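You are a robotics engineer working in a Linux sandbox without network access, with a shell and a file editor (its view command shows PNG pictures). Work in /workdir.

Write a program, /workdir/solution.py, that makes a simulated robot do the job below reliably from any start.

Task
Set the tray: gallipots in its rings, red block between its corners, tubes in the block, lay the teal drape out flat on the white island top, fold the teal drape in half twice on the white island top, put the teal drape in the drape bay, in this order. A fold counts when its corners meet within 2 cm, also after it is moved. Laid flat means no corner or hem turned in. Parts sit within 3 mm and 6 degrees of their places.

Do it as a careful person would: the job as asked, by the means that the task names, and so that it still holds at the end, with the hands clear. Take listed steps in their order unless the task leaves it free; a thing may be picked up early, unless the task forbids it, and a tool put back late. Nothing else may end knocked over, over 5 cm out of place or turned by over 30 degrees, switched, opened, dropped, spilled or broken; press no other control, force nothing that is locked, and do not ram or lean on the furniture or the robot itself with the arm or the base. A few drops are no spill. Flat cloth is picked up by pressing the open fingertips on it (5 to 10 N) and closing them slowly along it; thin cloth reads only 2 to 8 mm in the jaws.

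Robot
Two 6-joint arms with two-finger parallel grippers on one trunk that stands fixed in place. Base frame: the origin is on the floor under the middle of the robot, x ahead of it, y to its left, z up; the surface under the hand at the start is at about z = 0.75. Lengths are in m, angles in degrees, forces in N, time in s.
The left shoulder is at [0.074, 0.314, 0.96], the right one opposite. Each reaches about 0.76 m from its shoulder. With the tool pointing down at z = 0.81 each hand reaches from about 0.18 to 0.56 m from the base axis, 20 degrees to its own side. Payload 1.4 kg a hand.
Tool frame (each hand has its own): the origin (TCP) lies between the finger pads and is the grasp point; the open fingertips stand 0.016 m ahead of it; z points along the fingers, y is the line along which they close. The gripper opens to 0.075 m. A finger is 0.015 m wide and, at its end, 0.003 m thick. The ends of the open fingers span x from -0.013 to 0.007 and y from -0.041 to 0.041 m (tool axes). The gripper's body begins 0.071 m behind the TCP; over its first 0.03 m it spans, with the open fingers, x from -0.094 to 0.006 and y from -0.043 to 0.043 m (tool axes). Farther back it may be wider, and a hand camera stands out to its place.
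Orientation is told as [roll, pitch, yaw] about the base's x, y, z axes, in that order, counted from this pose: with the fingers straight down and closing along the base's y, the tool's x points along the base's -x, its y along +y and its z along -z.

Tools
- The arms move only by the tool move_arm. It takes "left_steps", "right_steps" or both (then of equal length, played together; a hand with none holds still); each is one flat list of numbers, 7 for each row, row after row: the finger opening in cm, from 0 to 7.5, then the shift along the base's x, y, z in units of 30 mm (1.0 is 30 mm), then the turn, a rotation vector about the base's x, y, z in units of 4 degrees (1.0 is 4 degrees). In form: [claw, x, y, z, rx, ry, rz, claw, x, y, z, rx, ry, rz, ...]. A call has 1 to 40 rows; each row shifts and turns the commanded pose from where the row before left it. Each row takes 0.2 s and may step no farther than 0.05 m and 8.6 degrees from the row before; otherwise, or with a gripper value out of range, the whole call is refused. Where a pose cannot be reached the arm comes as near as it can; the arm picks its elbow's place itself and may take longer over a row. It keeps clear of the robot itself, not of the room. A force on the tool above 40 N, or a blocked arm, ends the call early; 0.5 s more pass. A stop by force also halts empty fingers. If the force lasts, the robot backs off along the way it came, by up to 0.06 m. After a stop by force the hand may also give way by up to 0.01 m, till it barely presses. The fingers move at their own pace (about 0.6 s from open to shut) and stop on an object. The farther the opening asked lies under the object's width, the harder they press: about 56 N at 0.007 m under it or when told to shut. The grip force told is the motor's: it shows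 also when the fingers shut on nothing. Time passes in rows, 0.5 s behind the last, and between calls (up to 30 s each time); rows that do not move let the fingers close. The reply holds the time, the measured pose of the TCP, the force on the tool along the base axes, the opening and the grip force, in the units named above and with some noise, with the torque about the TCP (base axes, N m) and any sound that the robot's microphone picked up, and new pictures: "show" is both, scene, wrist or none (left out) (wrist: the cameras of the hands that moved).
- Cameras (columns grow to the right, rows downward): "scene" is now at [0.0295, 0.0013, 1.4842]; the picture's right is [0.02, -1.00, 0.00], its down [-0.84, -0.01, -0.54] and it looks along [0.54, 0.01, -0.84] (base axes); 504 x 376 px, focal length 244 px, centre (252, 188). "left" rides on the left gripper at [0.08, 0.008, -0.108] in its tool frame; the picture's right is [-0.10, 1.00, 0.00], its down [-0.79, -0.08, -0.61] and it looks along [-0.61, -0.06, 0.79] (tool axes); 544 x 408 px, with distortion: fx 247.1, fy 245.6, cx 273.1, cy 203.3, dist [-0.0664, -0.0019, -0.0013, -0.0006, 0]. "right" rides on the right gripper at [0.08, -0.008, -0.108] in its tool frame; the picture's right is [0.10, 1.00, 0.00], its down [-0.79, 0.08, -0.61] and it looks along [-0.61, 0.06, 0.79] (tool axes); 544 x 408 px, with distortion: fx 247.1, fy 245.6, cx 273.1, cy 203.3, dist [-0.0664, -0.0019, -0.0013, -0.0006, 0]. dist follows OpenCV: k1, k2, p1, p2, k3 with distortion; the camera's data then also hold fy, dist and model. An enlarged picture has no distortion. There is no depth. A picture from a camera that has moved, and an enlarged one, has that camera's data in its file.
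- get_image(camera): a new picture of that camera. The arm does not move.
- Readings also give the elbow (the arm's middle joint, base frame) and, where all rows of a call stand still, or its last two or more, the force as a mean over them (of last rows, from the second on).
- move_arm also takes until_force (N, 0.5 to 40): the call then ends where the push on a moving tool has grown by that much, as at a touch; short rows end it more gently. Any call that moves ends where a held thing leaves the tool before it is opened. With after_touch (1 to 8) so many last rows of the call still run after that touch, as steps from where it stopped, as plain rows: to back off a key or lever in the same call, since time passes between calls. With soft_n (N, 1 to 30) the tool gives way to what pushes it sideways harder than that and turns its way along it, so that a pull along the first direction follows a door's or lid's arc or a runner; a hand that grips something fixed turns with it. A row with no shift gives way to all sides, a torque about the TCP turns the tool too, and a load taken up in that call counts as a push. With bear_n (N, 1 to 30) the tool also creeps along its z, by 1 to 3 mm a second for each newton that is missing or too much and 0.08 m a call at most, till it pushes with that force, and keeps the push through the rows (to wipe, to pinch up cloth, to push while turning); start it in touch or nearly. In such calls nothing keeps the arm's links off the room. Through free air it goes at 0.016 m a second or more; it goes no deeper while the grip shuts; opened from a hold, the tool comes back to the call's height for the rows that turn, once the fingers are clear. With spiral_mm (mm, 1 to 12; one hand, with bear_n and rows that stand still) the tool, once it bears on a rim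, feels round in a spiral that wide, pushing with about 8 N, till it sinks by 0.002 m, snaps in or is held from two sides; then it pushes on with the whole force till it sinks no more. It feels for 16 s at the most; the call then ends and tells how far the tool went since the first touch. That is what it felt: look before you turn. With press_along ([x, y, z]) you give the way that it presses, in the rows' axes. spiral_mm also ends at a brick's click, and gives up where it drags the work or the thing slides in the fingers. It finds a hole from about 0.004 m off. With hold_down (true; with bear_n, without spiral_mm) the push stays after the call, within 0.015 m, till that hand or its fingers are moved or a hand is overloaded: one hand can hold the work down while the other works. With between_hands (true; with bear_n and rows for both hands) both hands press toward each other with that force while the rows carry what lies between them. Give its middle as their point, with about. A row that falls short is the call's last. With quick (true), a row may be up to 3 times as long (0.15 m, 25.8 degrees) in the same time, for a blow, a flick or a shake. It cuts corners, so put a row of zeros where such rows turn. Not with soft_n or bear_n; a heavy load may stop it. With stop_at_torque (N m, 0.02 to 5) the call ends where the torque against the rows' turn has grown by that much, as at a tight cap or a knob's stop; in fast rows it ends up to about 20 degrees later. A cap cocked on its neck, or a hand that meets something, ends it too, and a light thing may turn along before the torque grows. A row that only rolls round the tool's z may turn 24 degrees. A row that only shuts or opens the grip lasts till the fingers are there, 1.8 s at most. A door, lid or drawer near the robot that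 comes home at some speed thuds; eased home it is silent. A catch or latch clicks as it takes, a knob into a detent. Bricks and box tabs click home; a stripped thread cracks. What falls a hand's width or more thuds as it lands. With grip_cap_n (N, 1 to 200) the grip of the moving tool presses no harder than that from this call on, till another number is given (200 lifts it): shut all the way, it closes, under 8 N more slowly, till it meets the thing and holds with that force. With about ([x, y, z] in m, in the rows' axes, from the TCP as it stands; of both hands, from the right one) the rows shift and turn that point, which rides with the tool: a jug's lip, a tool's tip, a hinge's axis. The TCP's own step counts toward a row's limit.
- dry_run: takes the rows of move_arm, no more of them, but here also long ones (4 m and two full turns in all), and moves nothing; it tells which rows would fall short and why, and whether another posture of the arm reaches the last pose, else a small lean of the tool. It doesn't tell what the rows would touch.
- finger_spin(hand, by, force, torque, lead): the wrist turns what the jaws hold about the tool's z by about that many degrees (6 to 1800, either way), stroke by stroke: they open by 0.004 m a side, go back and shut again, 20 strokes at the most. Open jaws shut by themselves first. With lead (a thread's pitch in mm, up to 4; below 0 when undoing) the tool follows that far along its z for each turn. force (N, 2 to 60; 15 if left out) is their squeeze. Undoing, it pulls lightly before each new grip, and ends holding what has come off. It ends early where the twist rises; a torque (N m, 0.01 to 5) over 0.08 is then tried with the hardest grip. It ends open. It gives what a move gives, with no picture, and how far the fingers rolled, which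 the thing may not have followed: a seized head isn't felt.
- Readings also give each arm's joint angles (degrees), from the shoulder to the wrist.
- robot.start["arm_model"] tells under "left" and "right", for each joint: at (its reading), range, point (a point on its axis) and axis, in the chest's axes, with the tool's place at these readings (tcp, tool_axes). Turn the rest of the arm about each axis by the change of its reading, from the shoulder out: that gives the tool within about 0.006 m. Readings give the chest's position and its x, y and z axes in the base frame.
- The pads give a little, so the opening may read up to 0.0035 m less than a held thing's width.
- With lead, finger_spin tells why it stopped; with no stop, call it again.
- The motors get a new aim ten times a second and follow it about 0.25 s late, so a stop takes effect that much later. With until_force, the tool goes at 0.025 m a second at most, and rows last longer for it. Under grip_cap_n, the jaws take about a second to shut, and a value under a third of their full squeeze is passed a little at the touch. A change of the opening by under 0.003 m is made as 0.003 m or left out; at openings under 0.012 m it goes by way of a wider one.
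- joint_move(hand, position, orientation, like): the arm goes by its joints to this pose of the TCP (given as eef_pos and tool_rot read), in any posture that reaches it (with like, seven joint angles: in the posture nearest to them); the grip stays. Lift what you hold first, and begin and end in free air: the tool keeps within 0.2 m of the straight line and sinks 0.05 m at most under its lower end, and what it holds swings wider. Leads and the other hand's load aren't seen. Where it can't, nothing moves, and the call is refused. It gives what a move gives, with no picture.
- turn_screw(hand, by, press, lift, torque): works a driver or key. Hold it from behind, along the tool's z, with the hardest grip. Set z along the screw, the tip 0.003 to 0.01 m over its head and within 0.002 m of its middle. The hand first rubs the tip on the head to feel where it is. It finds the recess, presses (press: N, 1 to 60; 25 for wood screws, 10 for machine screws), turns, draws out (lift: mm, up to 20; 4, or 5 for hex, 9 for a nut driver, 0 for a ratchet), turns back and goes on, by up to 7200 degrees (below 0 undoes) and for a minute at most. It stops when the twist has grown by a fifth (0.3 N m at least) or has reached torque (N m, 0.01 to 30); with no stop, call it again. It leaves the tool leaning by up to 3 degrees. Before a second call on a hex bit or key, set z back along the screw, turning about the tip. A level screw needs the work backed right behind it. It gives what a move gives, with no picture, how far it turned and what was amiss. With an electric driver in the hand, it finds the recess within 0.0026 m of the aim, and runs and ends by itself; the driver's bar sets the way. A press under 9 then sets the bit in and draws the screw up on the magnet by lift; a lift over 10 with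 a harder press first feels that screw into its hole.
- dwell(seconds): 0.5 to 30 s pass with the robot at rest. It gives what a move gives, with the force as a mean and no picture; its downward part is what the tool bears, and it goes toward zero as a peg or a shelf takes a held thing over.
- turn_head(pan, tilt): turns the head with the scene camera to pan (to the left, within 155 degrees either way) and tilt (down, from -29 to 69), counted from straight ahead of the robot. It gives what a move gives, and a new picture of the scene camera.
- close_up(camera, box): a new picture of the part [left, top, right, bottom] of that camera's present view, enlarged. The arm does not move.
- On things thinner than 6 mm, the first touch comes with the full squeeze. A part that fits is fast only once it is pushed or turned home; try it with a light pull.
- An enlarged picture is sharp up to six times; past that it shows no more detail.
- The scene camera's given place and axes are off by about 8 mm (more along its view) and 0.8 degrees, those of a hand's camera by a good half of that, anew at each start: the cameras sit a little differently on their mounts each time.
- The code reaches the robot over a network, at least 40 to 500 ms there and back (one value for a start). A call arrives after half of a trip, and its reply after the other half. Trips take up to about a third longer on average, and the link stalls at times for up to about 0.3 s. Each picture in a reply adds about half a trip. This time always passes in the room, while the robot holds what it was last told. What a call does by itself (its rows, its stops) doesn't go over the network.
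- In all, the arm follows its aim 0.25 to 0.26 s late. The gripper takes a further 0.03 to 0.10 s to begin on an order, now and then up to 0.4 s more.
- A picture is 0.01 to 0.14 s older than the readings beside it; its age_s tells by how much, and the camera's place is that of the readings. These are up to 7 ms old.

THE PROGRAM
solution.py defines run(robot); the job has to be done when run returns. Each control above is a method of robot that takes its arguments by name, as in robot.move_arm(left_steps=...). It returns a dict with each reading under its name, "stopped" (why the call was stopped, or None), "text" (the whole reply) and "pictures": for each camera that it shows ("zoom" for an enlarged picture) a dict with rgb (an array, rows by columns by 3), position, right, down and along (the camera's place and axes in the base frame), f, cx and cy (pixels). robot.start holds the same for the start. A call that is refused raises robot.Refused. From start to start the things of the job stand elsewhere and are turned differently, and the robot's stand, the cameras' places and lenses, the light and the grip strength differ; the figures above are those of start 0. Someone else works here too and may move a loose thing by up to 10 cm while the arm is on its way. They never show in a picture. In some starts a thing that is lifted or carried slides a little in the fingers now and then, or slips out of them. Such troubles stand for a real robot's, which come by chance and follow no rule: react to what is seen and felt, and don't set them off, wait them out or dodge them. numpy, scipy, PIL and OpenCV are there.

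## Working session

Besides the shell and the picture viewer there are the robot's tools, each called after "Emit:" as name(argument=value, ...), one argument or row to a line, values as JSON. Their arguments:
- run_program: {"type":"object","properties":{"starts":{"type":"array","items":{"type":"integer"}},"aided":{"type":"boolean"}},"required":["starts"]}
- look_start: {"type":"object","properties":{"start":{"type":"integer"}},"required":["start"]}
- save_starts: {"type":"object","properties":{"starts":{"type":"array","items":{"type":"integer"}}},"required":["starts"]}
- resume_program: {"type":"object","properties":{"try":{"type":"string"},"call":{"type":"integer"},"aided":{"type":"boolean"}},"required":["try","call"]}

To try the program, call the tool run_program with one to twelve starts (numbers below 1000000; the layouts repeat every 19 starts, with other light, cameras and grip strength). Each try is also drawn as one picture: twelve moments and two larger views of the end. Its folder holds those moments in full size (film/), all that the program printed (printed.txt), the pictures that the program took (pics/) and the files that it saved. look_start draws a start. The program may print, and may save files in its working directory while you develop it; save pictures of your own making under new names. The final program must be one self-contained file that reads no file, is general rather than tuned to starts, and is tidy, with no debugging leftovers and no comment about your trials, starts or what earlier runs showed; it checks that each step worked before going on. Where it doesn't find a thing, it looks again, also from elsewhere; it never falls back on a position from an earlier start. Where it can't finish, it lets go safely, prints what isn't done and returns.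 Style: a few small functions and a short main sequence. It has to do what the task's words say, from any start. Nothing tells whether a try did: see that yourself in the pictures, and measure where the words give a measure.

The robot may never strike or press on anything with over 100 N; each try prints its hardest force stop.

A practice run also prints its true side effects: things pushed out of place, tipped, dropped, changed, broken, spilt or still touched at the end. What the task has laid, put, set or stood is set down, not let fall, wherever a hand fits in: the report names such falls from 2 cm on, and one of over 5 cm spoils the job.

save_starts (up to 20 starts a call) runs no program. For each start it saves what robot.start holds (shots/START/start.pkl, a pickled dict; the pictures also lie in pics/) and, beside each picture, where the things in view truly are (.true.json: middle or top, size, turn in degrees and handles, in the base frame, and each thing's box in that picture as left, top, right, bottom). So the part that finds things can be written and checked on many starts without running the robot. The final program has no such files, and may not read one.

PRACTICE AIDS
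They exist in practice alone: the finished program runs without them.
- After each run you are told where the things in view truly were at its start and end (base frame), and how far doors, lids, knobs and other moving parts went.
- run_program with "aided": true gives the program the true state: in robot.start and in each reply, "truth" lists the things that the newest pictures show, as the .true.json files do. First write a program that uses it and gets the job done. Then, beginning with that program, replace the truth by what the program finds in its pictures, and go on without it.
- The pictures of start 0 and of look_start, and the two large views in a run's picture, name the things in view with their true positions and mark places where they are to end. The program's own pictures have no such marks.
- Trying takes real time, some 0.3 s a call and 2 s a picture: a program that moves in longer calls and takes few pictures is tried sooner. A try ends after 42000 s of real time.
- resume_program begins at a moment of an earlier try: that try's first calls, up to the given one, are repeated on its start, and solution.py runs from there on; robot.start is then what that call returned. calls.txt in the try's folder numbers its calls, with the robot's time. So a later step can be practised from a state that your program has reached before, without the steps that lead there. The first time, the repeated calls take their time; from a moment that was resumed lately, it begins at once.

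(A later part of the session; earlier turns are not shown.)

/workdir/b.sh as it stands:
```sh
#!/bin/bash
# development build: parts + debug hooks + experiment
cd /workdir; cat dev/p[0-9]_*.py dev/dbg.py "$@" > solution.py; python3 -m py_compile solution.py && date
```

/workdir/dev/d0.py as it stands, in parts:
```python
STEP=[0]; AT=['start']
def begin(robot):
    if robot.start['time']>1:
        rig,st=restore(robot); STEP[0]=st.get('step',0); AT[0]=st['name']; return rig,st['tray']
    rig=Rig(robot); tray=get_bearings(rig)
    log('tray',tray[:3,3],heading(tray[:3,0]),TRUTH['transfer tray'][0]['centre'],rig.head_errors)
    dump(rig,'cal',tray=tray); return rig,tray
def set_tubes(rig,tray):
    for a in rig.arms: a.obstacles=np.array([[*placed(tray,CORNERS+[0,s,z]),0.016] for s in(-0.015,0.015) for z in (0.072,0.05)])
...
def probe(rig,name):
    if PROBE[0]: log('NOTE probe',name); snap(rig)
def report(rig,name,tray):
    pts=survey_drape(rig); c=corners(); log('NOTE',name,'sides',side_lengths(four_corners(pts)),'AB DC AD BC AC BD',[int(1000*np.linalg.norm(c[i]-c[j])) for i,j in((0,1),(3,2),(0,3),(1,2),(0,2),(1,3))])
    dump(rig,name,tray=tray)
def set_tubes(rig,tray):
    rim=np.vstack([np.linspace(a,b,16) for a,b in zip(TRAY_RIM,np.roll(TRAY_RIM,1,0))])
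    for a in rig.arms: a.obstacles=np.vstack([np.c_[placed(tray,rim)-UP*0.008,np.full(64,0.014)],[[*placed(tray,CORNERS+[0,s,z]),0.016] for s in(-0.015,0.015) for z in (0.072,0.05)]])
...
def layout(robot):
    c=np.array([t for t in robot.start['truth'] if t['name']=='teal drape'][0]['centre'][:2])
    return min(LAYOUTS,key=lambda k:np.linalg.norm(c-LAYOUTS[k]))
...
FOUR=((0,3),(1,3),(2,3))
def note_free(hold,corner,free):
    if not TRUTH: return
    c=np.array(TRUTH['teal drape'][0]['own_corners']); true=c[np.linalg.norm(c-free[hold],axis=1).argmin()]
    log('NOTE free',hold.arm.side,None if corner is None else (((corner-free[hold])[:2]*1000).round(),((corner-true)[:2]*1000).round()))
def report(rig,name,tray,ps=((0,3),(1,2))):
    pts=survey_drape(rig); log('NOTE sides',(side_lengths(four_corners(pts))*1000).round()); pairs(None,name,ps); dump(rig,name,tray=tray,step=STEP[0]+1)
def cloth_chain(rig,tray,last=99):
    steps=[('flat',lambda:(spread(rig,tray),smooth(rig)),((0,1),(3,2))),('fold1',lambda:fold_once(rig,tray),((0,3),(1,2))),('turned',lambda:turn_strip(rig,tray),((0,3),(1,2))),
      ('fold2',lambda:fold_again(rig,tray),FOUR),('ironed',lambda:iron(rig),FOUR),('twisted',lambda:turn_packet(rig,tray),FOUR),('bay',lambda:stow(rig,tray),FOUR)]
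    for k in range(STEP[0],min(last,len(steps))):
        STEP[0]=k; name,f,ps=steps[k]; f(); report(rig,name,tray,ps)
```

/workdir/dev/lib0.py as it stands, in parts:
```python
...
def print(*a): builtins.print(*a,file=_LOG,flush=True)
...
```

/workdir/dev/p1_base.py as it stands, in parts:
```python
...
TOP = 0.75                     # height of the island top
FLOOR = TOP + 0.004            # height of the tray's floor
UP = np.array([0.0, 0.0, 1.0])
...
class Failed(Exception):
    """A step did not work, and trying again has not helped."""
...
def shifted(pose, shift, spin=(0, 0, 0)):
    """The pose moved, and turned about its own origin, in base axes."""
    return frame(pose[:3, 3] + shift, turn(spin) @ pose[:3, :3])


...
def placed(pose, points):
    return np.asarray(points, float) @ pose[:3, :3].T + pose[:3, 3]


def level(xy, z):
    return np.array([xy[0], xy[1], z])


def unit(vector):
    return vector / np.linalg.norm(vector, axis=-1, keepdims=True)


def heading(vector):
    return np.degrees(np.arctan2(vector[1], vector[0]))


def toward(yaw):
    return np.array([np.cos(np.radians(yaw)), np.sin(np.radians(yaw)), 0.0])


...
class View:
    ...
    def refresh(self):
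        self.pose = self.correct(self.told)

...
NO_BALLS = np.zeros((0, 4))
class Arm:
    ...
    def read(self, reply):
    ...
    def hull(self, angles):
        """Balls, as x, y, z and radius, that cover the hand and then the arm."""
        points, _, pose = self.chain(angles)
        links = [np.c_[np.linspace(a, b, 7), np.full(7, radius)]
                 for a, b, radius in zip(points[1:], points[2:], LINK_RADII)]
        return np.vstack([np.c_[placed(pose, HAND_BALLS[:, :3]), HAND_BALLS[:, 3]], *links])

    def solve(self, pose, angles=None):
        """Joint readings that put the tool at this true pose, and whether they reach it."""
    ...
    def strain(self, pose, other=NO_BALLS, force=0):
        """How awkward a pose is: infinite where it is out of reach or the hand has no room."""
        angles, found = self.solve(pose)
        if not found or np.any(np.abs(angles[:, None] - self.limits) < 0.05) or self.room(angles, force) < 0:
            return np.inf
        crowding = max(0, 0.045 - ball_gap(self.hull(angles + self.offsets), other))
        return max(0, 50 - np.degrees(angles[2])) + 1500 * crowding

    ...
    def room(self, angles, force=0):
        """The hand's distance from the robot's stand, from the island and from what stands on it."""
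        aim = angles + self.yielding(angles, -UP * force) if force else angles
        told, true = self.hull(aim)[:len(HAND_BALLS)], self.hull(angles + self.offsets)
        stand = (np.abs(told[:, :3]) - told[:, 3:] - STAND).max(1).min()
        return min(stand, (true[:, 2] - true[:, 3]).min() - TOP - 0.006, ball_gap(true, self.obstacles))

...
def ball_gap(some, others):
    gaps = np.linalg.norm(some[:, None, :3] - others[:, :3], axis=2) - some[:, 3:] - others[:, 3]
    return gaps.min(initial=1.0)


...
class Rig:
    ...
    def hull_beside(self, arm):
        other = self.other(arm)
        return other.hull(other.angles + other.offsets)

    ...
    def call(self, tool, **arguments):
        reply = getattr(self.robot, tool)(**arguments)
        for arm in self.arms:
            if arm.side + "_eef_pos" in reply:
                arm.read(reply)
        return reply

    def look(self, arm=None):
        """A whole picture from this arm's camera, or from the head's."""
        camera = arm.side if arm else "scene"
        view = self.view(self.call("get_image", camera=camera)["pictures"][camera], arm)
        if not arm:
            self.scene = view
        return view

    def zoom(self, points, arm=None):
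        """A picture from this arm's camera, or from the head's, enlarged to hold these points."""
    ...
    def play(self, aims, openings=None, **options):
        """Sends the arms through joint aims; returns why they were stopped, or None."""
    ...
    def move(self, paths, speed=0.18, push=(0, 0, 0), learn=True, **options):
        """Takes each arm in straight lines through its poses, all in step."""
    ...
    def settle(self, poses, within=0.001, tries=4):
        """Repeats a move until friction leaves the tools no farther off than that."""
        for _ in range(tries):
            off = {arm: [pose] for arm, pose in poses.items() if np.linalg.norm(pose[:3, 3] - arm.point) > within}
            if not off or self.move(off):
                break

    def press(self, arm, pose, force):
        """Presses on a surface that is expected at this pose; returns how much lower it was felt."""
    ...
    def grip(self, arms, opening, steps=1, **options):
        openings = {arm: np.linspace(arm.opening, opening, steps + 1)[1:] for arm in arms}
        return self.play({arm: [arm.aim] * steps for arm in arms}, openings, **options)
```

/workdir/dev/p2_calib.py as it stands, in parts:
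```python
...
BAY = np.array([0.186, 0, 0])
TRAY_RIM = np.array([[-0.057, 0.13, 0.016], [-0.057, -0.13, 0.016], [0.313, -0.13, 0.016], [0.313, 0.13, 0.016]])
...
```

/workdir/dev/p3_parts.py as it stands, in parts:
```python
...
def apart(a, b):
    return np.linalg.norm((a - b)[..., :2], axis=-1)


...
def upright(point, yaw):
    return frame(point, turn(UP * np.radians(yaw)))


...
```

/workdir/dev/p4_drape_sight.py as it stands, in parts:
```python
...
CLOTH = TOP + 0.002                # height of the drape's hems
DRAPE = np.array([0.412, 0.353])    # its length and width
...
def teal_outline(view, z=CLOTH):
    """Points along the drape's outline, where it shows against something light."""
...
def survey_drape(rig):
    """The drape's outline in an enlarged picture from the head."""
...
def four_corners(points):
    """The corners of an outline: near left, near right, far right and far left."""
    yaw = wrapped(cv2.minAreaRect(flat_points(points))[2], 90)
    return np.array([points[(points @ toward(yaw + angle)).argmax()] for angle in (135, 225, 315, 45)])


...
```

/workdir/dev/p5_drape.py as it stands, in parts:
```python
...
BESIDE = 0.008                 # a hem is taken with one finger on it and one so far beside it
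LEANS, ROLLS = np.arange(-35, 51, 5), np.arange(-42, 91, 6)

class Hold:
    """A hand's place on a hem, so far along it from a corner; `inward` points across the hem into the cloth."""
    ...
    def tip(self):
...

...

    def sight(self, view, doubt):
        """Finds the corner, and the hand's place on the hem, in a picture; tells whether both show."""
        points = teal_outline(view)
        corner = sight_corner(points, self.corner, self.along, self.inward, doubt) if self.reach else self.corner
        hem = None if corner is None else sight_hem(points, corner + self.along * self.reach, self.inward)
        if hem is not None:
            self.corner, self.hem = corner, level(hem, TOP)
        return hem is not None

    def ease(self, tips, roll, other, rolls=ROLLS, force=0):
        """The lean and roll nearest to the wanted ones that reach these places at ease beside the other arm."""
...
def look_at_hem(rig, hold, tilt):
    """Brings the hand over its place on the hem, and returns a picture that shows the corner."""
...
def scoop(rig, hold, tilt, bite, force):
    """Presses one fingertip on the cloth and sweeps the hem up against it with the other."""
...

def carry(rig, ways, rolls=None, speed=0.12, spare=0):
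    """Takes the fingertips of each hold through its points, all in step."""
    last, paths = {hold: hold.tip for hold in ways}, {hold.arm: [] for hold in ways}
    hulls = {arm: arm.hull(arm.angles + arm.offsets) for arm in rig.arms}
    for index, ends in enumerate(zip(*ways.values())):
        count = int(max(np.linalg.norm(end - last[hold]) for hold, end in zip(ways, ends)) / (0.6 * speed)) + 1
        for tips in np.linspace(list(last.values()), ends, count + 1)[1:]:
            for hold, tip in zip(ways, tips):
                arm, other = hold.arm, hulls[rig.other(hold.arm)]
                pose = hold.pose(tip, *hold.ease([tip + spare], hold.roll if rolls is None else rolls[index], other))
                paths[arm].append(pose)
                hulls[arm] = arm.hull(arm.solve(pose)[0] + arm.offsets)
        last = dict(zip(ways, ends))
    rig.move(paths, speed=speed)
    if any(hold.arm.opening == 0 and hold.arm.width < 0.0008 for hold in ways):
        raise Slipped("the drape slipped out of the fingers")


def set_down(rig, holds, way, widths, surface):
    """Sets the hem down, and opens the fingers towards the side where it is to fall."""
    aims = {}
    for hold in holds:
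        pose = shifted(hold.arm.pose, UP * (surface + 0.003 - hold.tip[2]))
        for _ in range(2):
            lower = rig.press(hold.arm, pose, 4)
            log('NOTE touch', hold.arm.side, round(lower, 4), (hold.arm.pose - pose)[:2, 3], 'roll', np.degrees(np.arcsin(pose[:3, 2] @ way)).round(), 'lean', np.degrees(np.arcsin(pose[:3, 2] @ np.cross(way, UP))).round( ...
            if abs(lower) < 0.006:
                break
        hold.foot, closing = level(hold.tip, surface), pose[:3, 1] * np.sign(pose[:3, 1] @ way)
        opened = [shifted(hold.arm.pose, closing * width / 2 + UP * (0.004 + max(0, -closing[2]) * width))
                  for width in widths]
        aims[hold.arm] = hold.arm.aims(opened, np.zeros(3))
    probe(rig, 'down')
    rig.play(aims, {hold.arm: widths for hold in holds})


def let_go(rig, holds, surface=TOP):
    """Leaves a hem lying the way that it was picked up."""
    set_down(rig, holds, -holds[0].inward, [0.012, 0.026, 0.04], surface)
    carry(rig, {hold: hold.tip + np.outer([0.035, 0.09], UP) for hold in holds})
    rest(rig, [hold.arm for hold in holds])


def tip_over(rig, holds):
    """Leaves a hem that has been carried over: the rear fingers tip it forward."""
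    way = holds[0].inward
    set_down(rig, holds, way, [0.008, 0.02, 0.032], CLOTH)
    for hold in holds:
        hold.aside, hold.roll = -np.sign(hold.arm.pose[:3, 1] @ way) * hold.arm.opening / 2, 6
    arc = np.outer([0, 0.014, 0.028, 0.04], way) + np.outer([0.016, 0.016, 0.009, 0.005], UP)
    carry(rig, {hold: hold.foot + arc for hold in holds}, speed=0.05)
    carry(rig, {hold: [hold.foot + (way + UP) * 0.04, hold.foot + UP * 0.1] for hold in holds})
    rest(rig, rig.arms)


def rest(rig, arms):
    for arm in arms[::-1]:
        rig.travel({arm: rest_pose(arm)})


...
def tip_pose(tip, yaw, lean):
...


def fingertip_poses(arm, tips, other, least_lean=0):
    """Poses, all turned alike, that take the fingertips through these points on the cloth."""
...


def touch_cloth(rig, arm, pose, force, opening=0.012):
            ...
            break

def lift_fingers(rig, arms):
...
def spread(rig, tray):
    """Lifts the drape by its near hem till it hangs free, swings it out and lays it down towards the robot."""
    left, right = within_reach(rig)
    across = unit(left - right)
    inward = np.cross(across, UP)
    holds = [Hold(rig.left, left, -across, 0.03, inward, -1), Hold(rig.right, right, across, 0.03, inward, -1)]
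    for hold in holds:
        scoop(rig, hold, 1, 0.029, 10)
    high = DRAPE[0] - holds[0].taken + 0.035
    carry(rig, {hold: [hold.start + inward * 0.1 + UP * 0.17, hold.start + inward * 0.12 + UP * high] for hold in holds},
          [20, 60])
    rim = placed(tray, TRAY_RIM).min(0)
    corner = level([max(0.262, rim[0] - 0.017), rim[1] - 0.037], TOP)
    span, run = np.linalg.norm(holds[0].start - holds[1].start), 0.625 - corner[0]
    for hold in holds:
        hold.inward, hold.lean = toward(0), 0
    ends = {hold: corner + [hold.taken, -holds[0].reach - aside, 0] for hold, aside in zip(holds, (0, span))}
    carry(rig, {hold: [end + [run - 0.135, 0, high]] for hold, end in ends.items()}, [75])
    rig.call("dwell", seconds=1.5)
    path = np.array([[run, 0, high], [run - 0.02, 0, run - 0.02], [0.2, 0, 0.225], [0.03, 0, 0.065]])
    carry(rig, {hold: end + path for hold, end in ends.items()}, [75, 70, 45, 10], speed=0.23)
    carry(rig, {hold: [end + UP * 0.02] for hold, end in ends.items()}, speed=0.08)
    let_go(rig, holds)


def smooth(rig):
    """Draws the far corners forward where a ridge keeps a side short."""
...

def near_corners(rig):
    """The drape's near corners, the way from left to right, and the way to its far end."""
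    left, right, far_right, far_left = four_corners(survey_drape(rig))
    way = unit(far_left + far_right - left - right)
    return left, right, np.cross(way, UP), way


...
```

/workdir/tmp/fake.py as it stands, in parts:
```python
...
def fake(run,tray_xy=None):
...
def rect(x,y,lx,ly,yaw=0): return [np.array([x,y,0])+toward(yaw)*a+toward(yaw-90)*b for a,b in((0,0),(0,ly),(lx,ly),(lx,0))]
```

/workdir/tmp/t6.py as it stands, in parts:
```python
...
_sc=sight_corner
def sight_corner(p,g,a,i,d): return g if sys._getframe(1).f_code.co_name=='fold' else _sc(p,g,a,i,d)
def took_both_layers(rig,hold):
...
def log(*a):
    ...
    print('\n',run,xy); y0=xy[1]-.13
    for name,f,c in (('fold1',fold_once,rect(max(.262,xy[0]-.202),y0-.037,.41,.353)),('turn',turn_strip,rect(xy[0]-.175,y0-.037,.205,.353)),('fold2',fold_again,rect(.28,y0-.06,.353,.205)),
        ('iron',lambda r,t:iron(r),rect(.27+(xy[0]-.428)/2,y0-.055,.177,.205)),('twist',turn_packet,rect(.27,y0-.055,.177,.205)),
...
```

View /workdir/tmp/m.png

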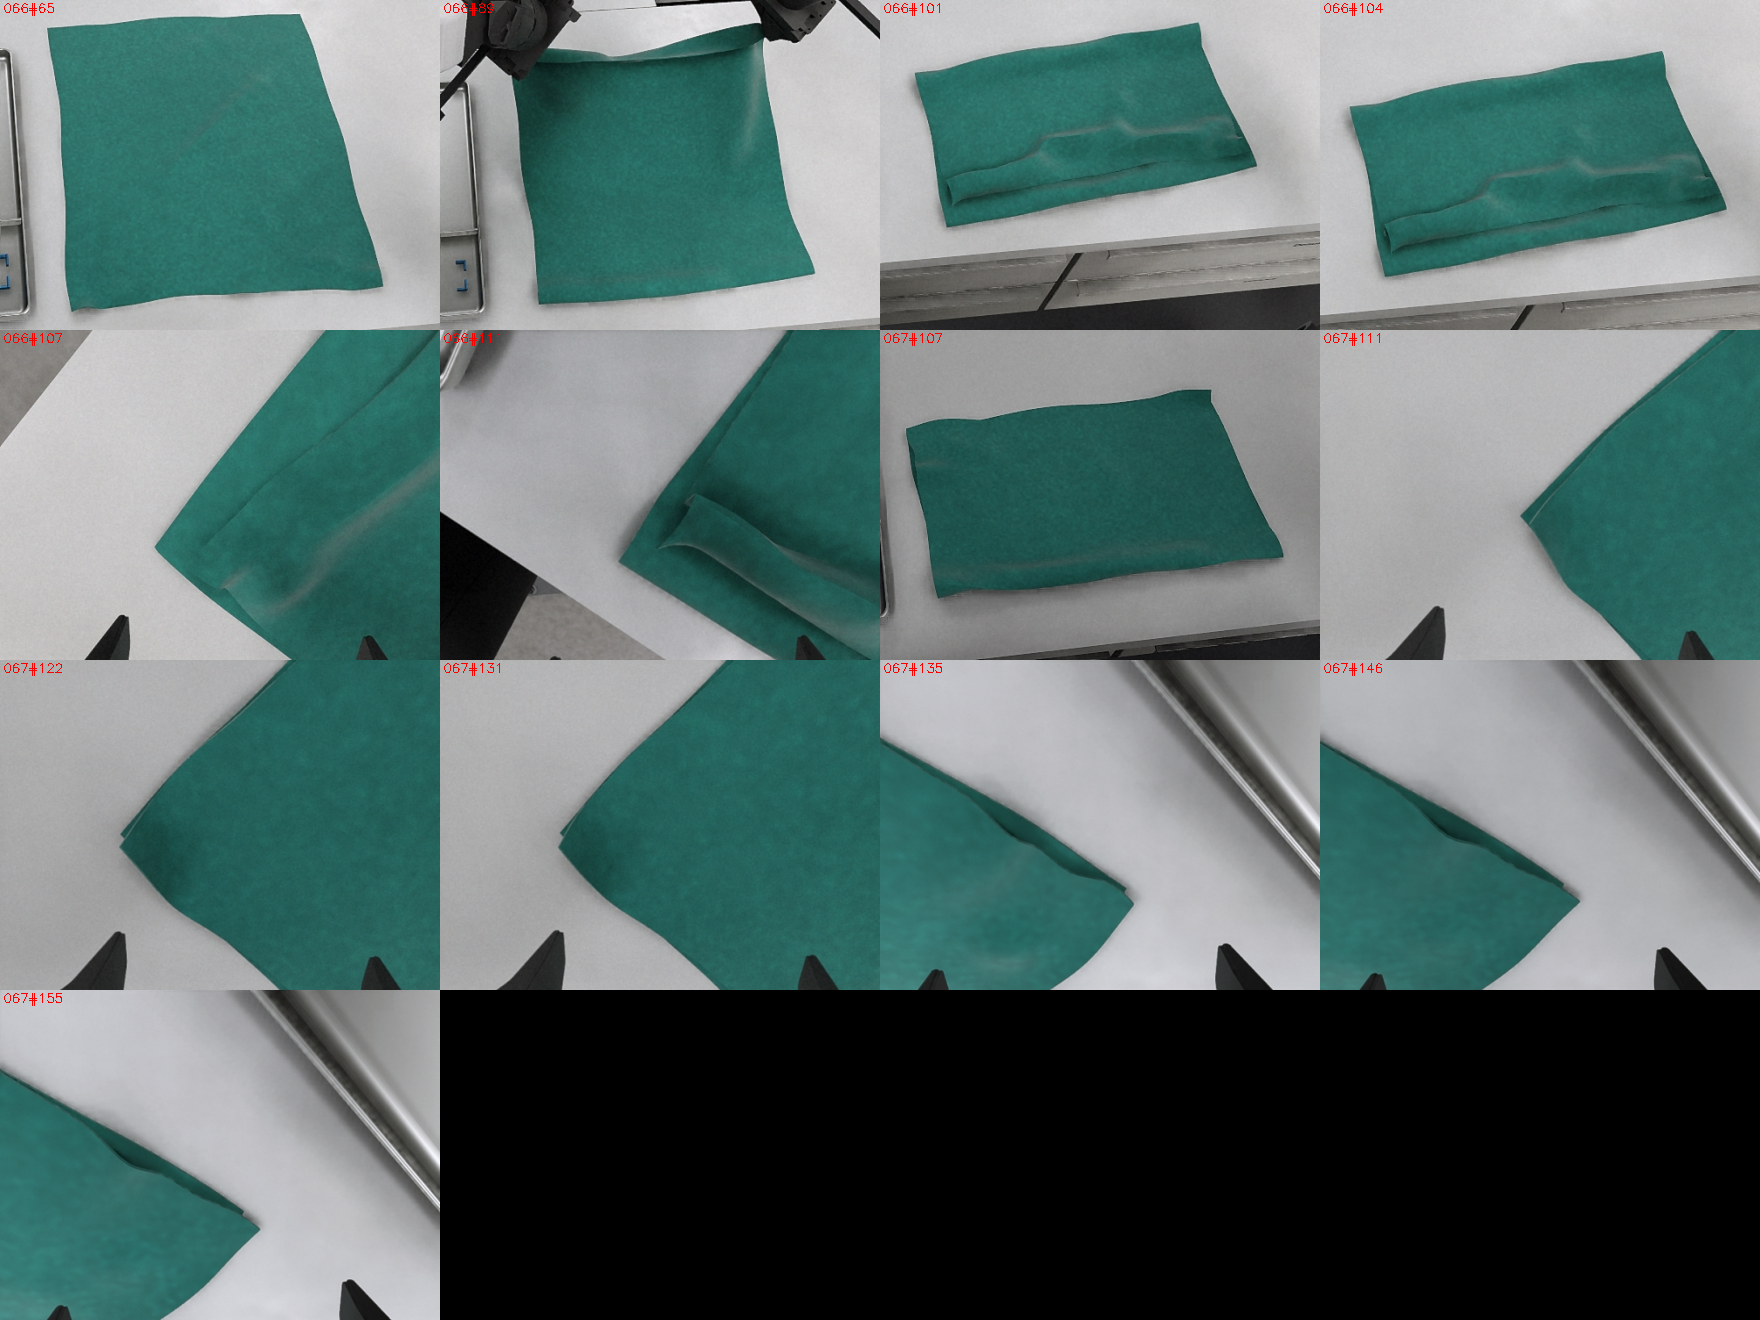

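```bash
cd /workdir && cat > tmp/t8.py <<'EOF'
exec(open('/workdir/tmp/fake.py').read())
rig,tray=fake('036_start14',(.428,.08)); R=rig.right; L=rig.left; R.offsets*=0; L.offsets*=0
print(np.degrees(R.limits).round().tolist())
print('min lean (strain 0) by tip r'); rs=np.arange(.25,.71,.05); print('    ',rs.round(2))
for z in (0.752,0.92,1.0,1.1,1.16):
    print(z,[next((l for l in range(-30,91,3) if R.strain(tip_pose([.06+r,-.3,z],0,l))<8),None) for r in rs])
for d in (0.15,0.177):
  for ll,lr in ((25,25),(35,20),(35,35),(45,25),(45,45)):
    a=L.solve(tip_pose([.3,-.14,.75],-45,ll))[0]; b=R.solve(tip_pose([.3,-.14-d,.75],45,lr))[0]
    print(d,ll,lr,round(ball_gap(L.hull(a),R.hull(b)),3),round(L.room(a),3),round(R.room(b),3),np.degrees(b).round())
EOF
python3 tmp/t8.py; grep -h "robot's body" runs/0[3-6]*/log.txt | sed -E 's/err.*F\[.*(left|right) hand out/ \1/' | cut -c1-170 | tail -8
```

```text
[[-144.0, 169.0], [-84.0, 114.0], [27.0, 171.0], [-84.0, 84.0], [6.0, 174.0], [-114.0, 114.0]]
min lean (strain 0) by tip r
     [0.25 0.3  0.35 0.4  0.45 0.5  0.55 0.6  0.65 0.7 ]
0.752 [-30, -30, -24, -15, -3, 6, 18, 30, 42, None]
0.92 [-15, -9, -6, 0, 6, 18, 27, 39, 48, 60]
1.0 [3, 6, 9, 12, 18, 27, 36, 45, 57, 66]
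1.1 [27, 27, 27, 30, 33, 42, 51, 60, 69, 78]
1.16 [39, 39, 39, 39, 45, 54, 60, 69, 75, 87]
0.15 25 25 0.053 0.01 0.01 [ -4.   9. 153.   0.  71. -47.]
0.15 35 20 0.063 0.001 0.015 [ -1.  11. 150.   5.  76. -44.]
0.15 35 35 0.085 0.001 0.001 [-11.   9. 160.  -9.  61. -51.]
0.15 45 25 0.088 -0.004 0.01 [ -4.   9. 153.   0.  71. -47.]
0.15 45 45 0.117 -0.004 -0.004 [-19.  12. 164. -20.  50. -56.]
0.177 25 25 0.08 0.01 0.01 [-11.  10. 152.   4.  69. -54.]
0.177 35 20 0.089 0.001 0.015 [ -8.  11. 149.   7.  74. -51.]
0.177 35 35 0.112 0.001 0.001 [-19.  10. 157.  -4.  59. -59.]
0.177 45 25 0.114 -0.004 0.01 [-11.  10. 152.   4.  69. -54.]
0.177 45 45 0.144 -0.004 -0.004 [-27.  13. 160. -11.  48. -65.]
#179 move_arm t=284.9 | r n=3 at [ 0.222  -0.3188  0.7622]  right of reach, approached as far as the arm can: row 1 (row 1: the arm would meet the robot's body; short by 
#185 move_arm t=290.3 | r n=4 at [ 0.2237 -0.3106  0.7633]  right of reach, approached as far as the arm can: row 4 (row 4: the arm would meet the robot's body; short by 
#186 move_arm t=291.1 | r n=5 at [ 0.2237 -0.3106  0.7633]  right of reach, approached as far as the arm can: row 1 (row 1: the arm would meet the robot's body; short by 
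#189 move_arm t=294.3 | r n=4 at [ 0.212  -0.328   0.7876]  right of reach, approached as far as the arm can: row 4 (row 4: the arm would meet the robot's body; short by 
#190 move_arm t=295.2 | r n=7 at [ 0.2119 -0.328   0.7876]  right of reach, approached as far as the arm can: row 1 (row 1: the arm would meet the robot's body; short by 
#203 move_arm t=311.3 | r n=4 at [ 0.2165 -0.3283  0.7697]  right of reach, approached as far as the arm can: row 4 (row 4: the arm would meet the robot's body; short by 
#235 move_arm t=376.3 | r n=7 at [ 0.2276 -0.2119  0.7703]  right of reach, approached as far as the arm can: row 4 (row 4: the arm would meet the robot's body; short by 
#247 move_arm t=391.1 | r n=7 at [ 0.2298 -0.2073  0.7759]  right of reach, approached as far as the arm can: row 3 (row 3: the arm would meet the robot's body; short by 
```

```bash
cd /workdir && cp dev/p5_drape.py tmp/p5_065.py && grep -n "BAY\b\|TRAY_RIM =\|def rest_pose" -A0 dev/p2_calib.py dev/p3_parts.py; grep -n "def head_views" -A12 dev/p2_calib.py; grep -n "def rest_pose" -A5 dev/p[23]*.py; python3 - <<'EOF'
p='/workdir/dev/p5_drape.py'; s=open(p).read()
def cut(s,a,b,new): i=s.index(a); j=s.index(b,i) if b else len(s); return s[:i]+new+s[j:]
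s=s.replace("np.arange(-35, 51, 5), np.arange","np.arange(-35, 71, 5), np.arange")
s=cut(s,"def carry(","def carry(",'''def gather(rig, hold):
    """Sets a fingertip on the table on either side of a corner, and shuts them on all its layers."""
    arm, opening, force = hold.arm, 0.065, 12
    for hold.taken in (0.014, 0.017, 0.02):
        arm.opening, hold.reach = opening, hold.taken
        view = look_at_hem(rig, hold, 0)
        for _ in range(4):
            lean, _ = hold.ease([hold.place(hold.corner)], 0, rig.hull_beside(arm), [0], force)
            lower = rig.press(arm, hold.pose(hold.place(hold.corner), lean, 0), force)
            view.refresh()
            hold.sight(view, 0.04)
            if max(abs(lower), apart(hold.tip, hold.place(hold.corner))) < 0.004:
                break
        pose, start = hold.pose(level(hold.tip, TOP), lean, 0), level(hold.tip, TOP)
        widths = np.r_[np.arange(opening - 0.008, 0.0115, -0.008), 0]
        if rig.play({arm: arm.aims([pose] * len(widths), -force * UP)}, {arm: widths}):
            rig.grip([arm], 0)
        rig.move({arm: [shifted(pose, UP * 0.012)]}, speed=0.05, learn=False)
        log('NOTE gather', arm.side, arm.width, 'lean', lean)
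        if arm.width > 0.0008:
            hold.start, hold.lean = start, lean
            return
        rig.grip([arm], opening)
        rig.move({arm: [shifted(pose, UP * 0.05)]})
    raise Failed("the drape's corner could not be picked up")


''')
s=s.replace('''    def sight(self, view, doubt):''','''    def place(self, corner):
        """Where the fingertips belong when the corner lies there."""
        return level(corner + self.along * self.reach + self.inward * self.taken, TOP)

    def sight(self, view, doubt):''')
s=cut(s,"def set_down(","def rest(",'''def let_go(rig, holds, surface=TOP):
    """Sets the held corners down, opens the fingers away from the cloth and withdraws."""
    aims, widths = {}, [0.012, 0.024, 0.036]
    for hold in holds:
        pose = shifted(hold.arm.pose, UP * (surface + 0.003 - hold.tip[2]))
        for _ in range(2):
            if abs(rig.press(hold.arm, pose, 4)) < 0.006:
                break
        outward = -hold.inward * (abs(hold.side) == 1)
        aims[hold.arm] = hold.arm.aims([shifted(hold.arm.pose, outward * width / 2 + UP * 0.005) for width in widths], np.zeros(3))
    probe(rig, 'down')
    rig.play(aims, {hold.arm: widths for hold in holds})
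    carry(rig, {hold: hold.tip + np.outer([0.035, 0.09], UP) for hold in holds})
    rest(rig, [hold.arm for hold in holds])


''')
s=s.replace("-across, 0.03, inward, -1), Hold(rig.right, right, across, 0.03, inward, -1)]","-across, P['spread'], inward, -1), Hold(rig.right, right, across, P['spread'], inward, -1)]")
s=cut(s,"def near_corners(",None,'''def take_near_corners(rig, layers):
    """Takes the drape at both ends of its near side: one layer by the hem, more of them by the corners."""
    left, right, far_right, far_left = four_corners(survey_drape(rig))
    way = unit(far_left + far_right - left - right)
    across = np.cross(way, UP)
    if layers == 1:
        holds = [Hold(rig.left, left, across, P['fold'], way, -1, lean=15), Hold(rig.right, right, -across, P['fold'], way, -1)]
    else:
        holds = [Hold(rig.left, left, across, 0.014, way, -0.5, lean=30), Hold(rig.right, right, -across, 0.014, way, 0.5, lean=30)]
    for hold in holds[::-1]:
        scoop(rig, hold, 1, 0.028, 10) if layers == 1 else gather(rig, hold)
    return holds


def lined_up(holds, corner):
    """The places of the fingertips when the held side lies square to the robot, with its left end at this corner."""
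    span = apart(holds[0].start, holds[1].start)
    for hold, yaw in zip(holds, (-90, 90)):
        hold.inward, hold.along = toward(0), toward(yaw)
    return {hold: holds[0].place(corner) + toward(-90) * aside for hold, aside in zip(holds, (0, span))}


def swing_under(rig, ends, length, roll):
    """Swings the hanging drape's free end towards the robot, drops it there, and lays out the lower half."""
    high = length + 0.012
    carry(rig, {hold: [end + [0.21, 0, high]] for hold, end in ends.items()}, [roll])
    rig.call("dwell", seconds=1.5)
    corners(rig)
    path = [[0.13, 0, high], [0.05, 0, high], [0.02, 0, high - 0.015], [0.04, 0, high - 0.105], [0.07, 0, high - 0.145]]
    poses = {hold.arm: [hold.pose(tip, *hold.ease([tip], roll, NO_BALLS)) for tip in end + path] for hold, end in ends.items()}
    rig.play({arm: arm.aims(poses[arm], np.zeros(3)) for arm in poses}, quick=True)
    corners(rig)
    carry(rig, {hold: [end + [length / 2 + 0.025, 0, length / 2 - 0.035]] for hold, end in ends.items()}, [roll / 4])


def free_corners(rig, ends, width):
    """The corners of the half that lies on the island, or None where one is turned in."""
    guesses = {hold: level(2 * end - hold.place(end), CLOTH) for hold, end in ends.items()}
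    points = teal_outline(rig.zoom([guess + [side, side, 0] for guess in guesses.values() for side in (-0.1, 0.1)]))
    free = {hold: sight_corner(points, guess, hold.along, hold.inward, 0.08) for hold, guess in guesses.items()}
    log('NOTE laid', [None if f is None else ((f - guesses[h]) * 1000).round()[:2] for h, f in free.items()]); corners()
    if all(corner is not None for corner in free.values()) and abs(apart(*free.values()) - width) < 0.018:
        return free
    return None


def landing_places(holds, free):
    """Where the fingertips go for the held corners to meet the free ones, without stretching the hem."""
    ends = [hold.place(free[hold]) for hold in holds]
    excess = max(0, apart(*ends) - apart(holds[0].start, holds[1].start) - 0.002)
    log('NOTE closer', round(excess, 4))
    return {hold: end + hold.along * excess / 2 for hold, end in zip(holds, ends)}


def fold(rig, tray, layers):
    """Lays the drape's far half out upside down, and brings the held half back over it."""
    length, width, margin, roll = (DRAPE[0], DRAPE[1], 0.035, 60) if layers == 1 else (DRAPE[1], DRAPE[0] / 2, 0.085, 0)
    holds = take_near_corners(rig, layers)
    corners(rig)
    carry(rig, {hold: [hold.start + hold.inward * 0.1 + UP * 0.17] for hold in holds}, [roll / 3])
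    ends = lined_up(holds, [0.285, right_rim(tray) - margin, TOP])
    for _ in range(4):
        swing_under(rig, ends, length, roll)
        free = free_corners(rig, ends, width)
        if free:
            break
    else:
        raise Failed("the drape's free end would not lie flat")
    for stages in ([(0.5, 0.68), (0.27, 0.44)], [(0.08, 0.22)], [(0, 0.12)]):
        carry(rig, {hold: end + (length / 2 - 0.02) * np.array(stages) @ [hold.inward, UP]
                    for hold, end in landing_places(holds, free).items()}, speed=0.1)
        for hold in holds:
            corner = sight_corner(teal_outline(rig.look(hold.arm)), free[hold], hold.along, hold.inward, 0.04)
            note_free(hold, corner, free)
            free[hold] = free[hold] if corner is None or stages[0][0] == 0 else corner
    ends = landing_places(holds, free)
    rig.settle({hold.arm: shifted(hold.arm.pose, end + UP * 0.018 - hold.tip) for hold, end in ends.items()}, 0.0015, 2)
    let_go(rig, holds, TOP + 0.002 * layers)


def right_rim(tray):
    return placed(tray, TRAY_RIM)[:, 1].min()


def turn_strip(rig, tray):
    """Slides the folded drape round under both hands, so that its crease faces the tray."""
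    corners, rim = four_corners(survey_drape(rig)), right_rim(tray)
    knots = np.array([[*corners.mean(0)[:2], heading([1, -1, -1, 1] @ corners) - 90],
                      [0.43, rim - 0.23, 30], [0.47, rim - 0.21, 60], [0.49, rim - 0.19, 93]])
    path = np.vstack([knots[0], *(np.linspace(a, b, 4)[1:] for a, b in zip(knots, knots[1:]))])
    poses, other = {}, NO_BALLS
    for arm, spot, lean in zip(rig.arms, ([0.05, 0.125, 0], [-0.06, -0.03, 0]), (25, 5)):
        tips = [placed(upright(level(place, CLOTH), place[2]), spot) for place in path]
        first, *poses[arm] = fingertip_poses(arm, tips, other, lean)
        other = arm.hull(arm.solve(poses[arm][-1])[0] + arm.offsets)
        touch_cloth(rig, arm, first, 4, 0)
    rig.move(poses, speed=0.08, push=-4 * UP)
    lift_fingers(rig, rig.arms)
    rest(rig, rig.arms)


def stow(rig, tray):
    """Lifts the packet by its near corners, and lays it into the bay with its last crease ahead."""
    holds = take_near_corners(rig, 4)
    corners(rig)
    carry(rig, {hold: hold.start + np.array([[0.05, 0, 0.12], [0.13, 0, 0.23]]) for hold in holds})
    ends = lined_up(holds, placed(tray, BAY + [-0.075, 0.102, 0]))
    carry(rig, {hold: [end + [0.11, 0, 0.22]] for hold, end in ends.items()})
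    probe(rig, 'over')
    carry(rig, {hold: end + np.array([[0.11, 0, 0.13], [0.03, 0, 0.06], [0, 0, 0.025]]) for hold, end in ends.items()}, speed=0.1)
    let_go(rig, holds, FLOOR)
''')
open(p,'w').write(s)
p='/workdir/dev/d0.py'; s=open(p).read()
s=cut(s,"def cloth_chain",None,'''P=dict(spread=0.05,fold=0.05)
def cloth_chain(rig,tray,last=99):
    TWO=((0,3),(1,2))
    steps=[('flat',lambda:(spread(rig,tray),smooth(rig)),((0,1),(3,2))),('fold1',lambda:fold(rig,tray,1),TWO),('turned',lambda:turn_strip(rig,tray),TWO),
      ('fold2',lambda:fold(rig,tray,2),FOUR),('bay',lambda:stow(rig,tray),FOUR)]
    for k in range(STEP[0],min(last,len(steps))):
        STEP[0]=k; name,f,ps=steps[k]; f(); report(rig,name,tray,ps)
''')
open(p,'w').write(s)
p='/workdir/tmp/t6.py'; s=open(p).read()
s=cut(s,"    for name,f,c in","        rig,tray=fake","""    for name,f,c in (('fold1',lambda r,t:fold(r,t,1),rect(max(.262,xy[0]-.202),y0-.037,.41,.353)),('turn',turn_strip,rect(.29,y0-.037,.205,.353)),('fold2',lambda r,t:fold(r,t,2),rect(.313,y0-.087,.353,.205)),
        ('stow',stow,rect(.29,y0-.085,.177,.205))):
""")
s=s.replace("co_name=='fold'","co_name in('fold','free_corners')").replace("def note_free","P=dict(spread=0.05,fold=0.05)\ndef note_free")
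open(p,'w').write(s)
EOF
python3 tmp/t6.py 2>&1 | tail -50
```

```text
dev/p2_calib.py:61:BAY = np.array([0.186, 0, 0])
dev/p2_calib.py:62:TRAY_RIM = np.array([[-0.057, 0.13, 0.016], [-0.057, -0.13, 0.016], [0.313, -0.13, 0.016], [0.313, 0.13, 0.016]])
--
dev/p2_calib.py:197:def rest_pose(arm):
209:def head_views(rig):
210-    """Whole pictures from the head, first towards the middle of the work and then round about."""
211-    for pan, tilt in ((-6, 58), (-30, 55), (20, 55), (0, 45)):
212-        rig.scene = rig.view(rig.call("turn_head", pan=pan, tilt=tilt)["pictures"]["scene"])
213-        yield rig.scene
214-
215-
216-def get_bearings(rig):
217-    """Finds the tray, and learns from its marks how the cameras and the hands really stand."""
218-    rig.travel({arm: rest_pose(arm) for arm in rig.arms})
219-    place = next((place for place in map(search_tray, head_views(rig)) if place is not None), None)
220-    if place is None:
221-        raise Failed("the tray's marks were not found")
dev/p2_calib.py:197:def rest_pose(arm):
dev/p2_calib.py-198-    side = np.sign(arm.points[0, 1])
dev/p2_calib.py-199-    return hand_pose([0.17, side * 0.53, 0.94], side * 50)
dev/p2_calib.py-200-
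dev/p2_calib.py-201-
dev/p2_calib.py-202-def viewing_pose(point, yaw, lean, distance):

 036_start14 (0.428, 0.08)
   fold1 ok 4.3s    turn ok 2.2s    fold2 ok 3.3s    left stand -0.000 obstacle 0.067 press<gather<take_near_corners<stow
   stow ok 1.9s 
 036_start5 (0.478, 0.13)
   fold1 ok 2.2s    turn ok 3.9s    fold2 ok 2.6s    stow ok 2.3s 
 036_start17 (0.428, 0.23)
   fold1 ok 1.6s    turn ok 2.5s    left stand -0.000 obstacle 0.030 press<let_go<fold<<lambda><attempt
   fold2 ok 1.1s    stow ok 3.1s 
 036_start5 (0.478, 0.23)
   fold1 ok 1.6s    turn ok 3.5s    fold2 ok 1.9s    stow ok 4.2s 
```

```bash
cd /workdir && cat > dev/e28.py <<'EOF'
@guarded
def run(robot):
    if robot.start['time']<1 and layout(robot) in (3,9,4,0): P['spread']=0.075
    rig,tray=begin(robot); set_tubes(rig,tray); cloth_chain(rig,tray)
EOF
./b.sh dev/d0.py dev/e28.py
```

```text
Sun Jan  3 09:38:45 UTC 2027
```

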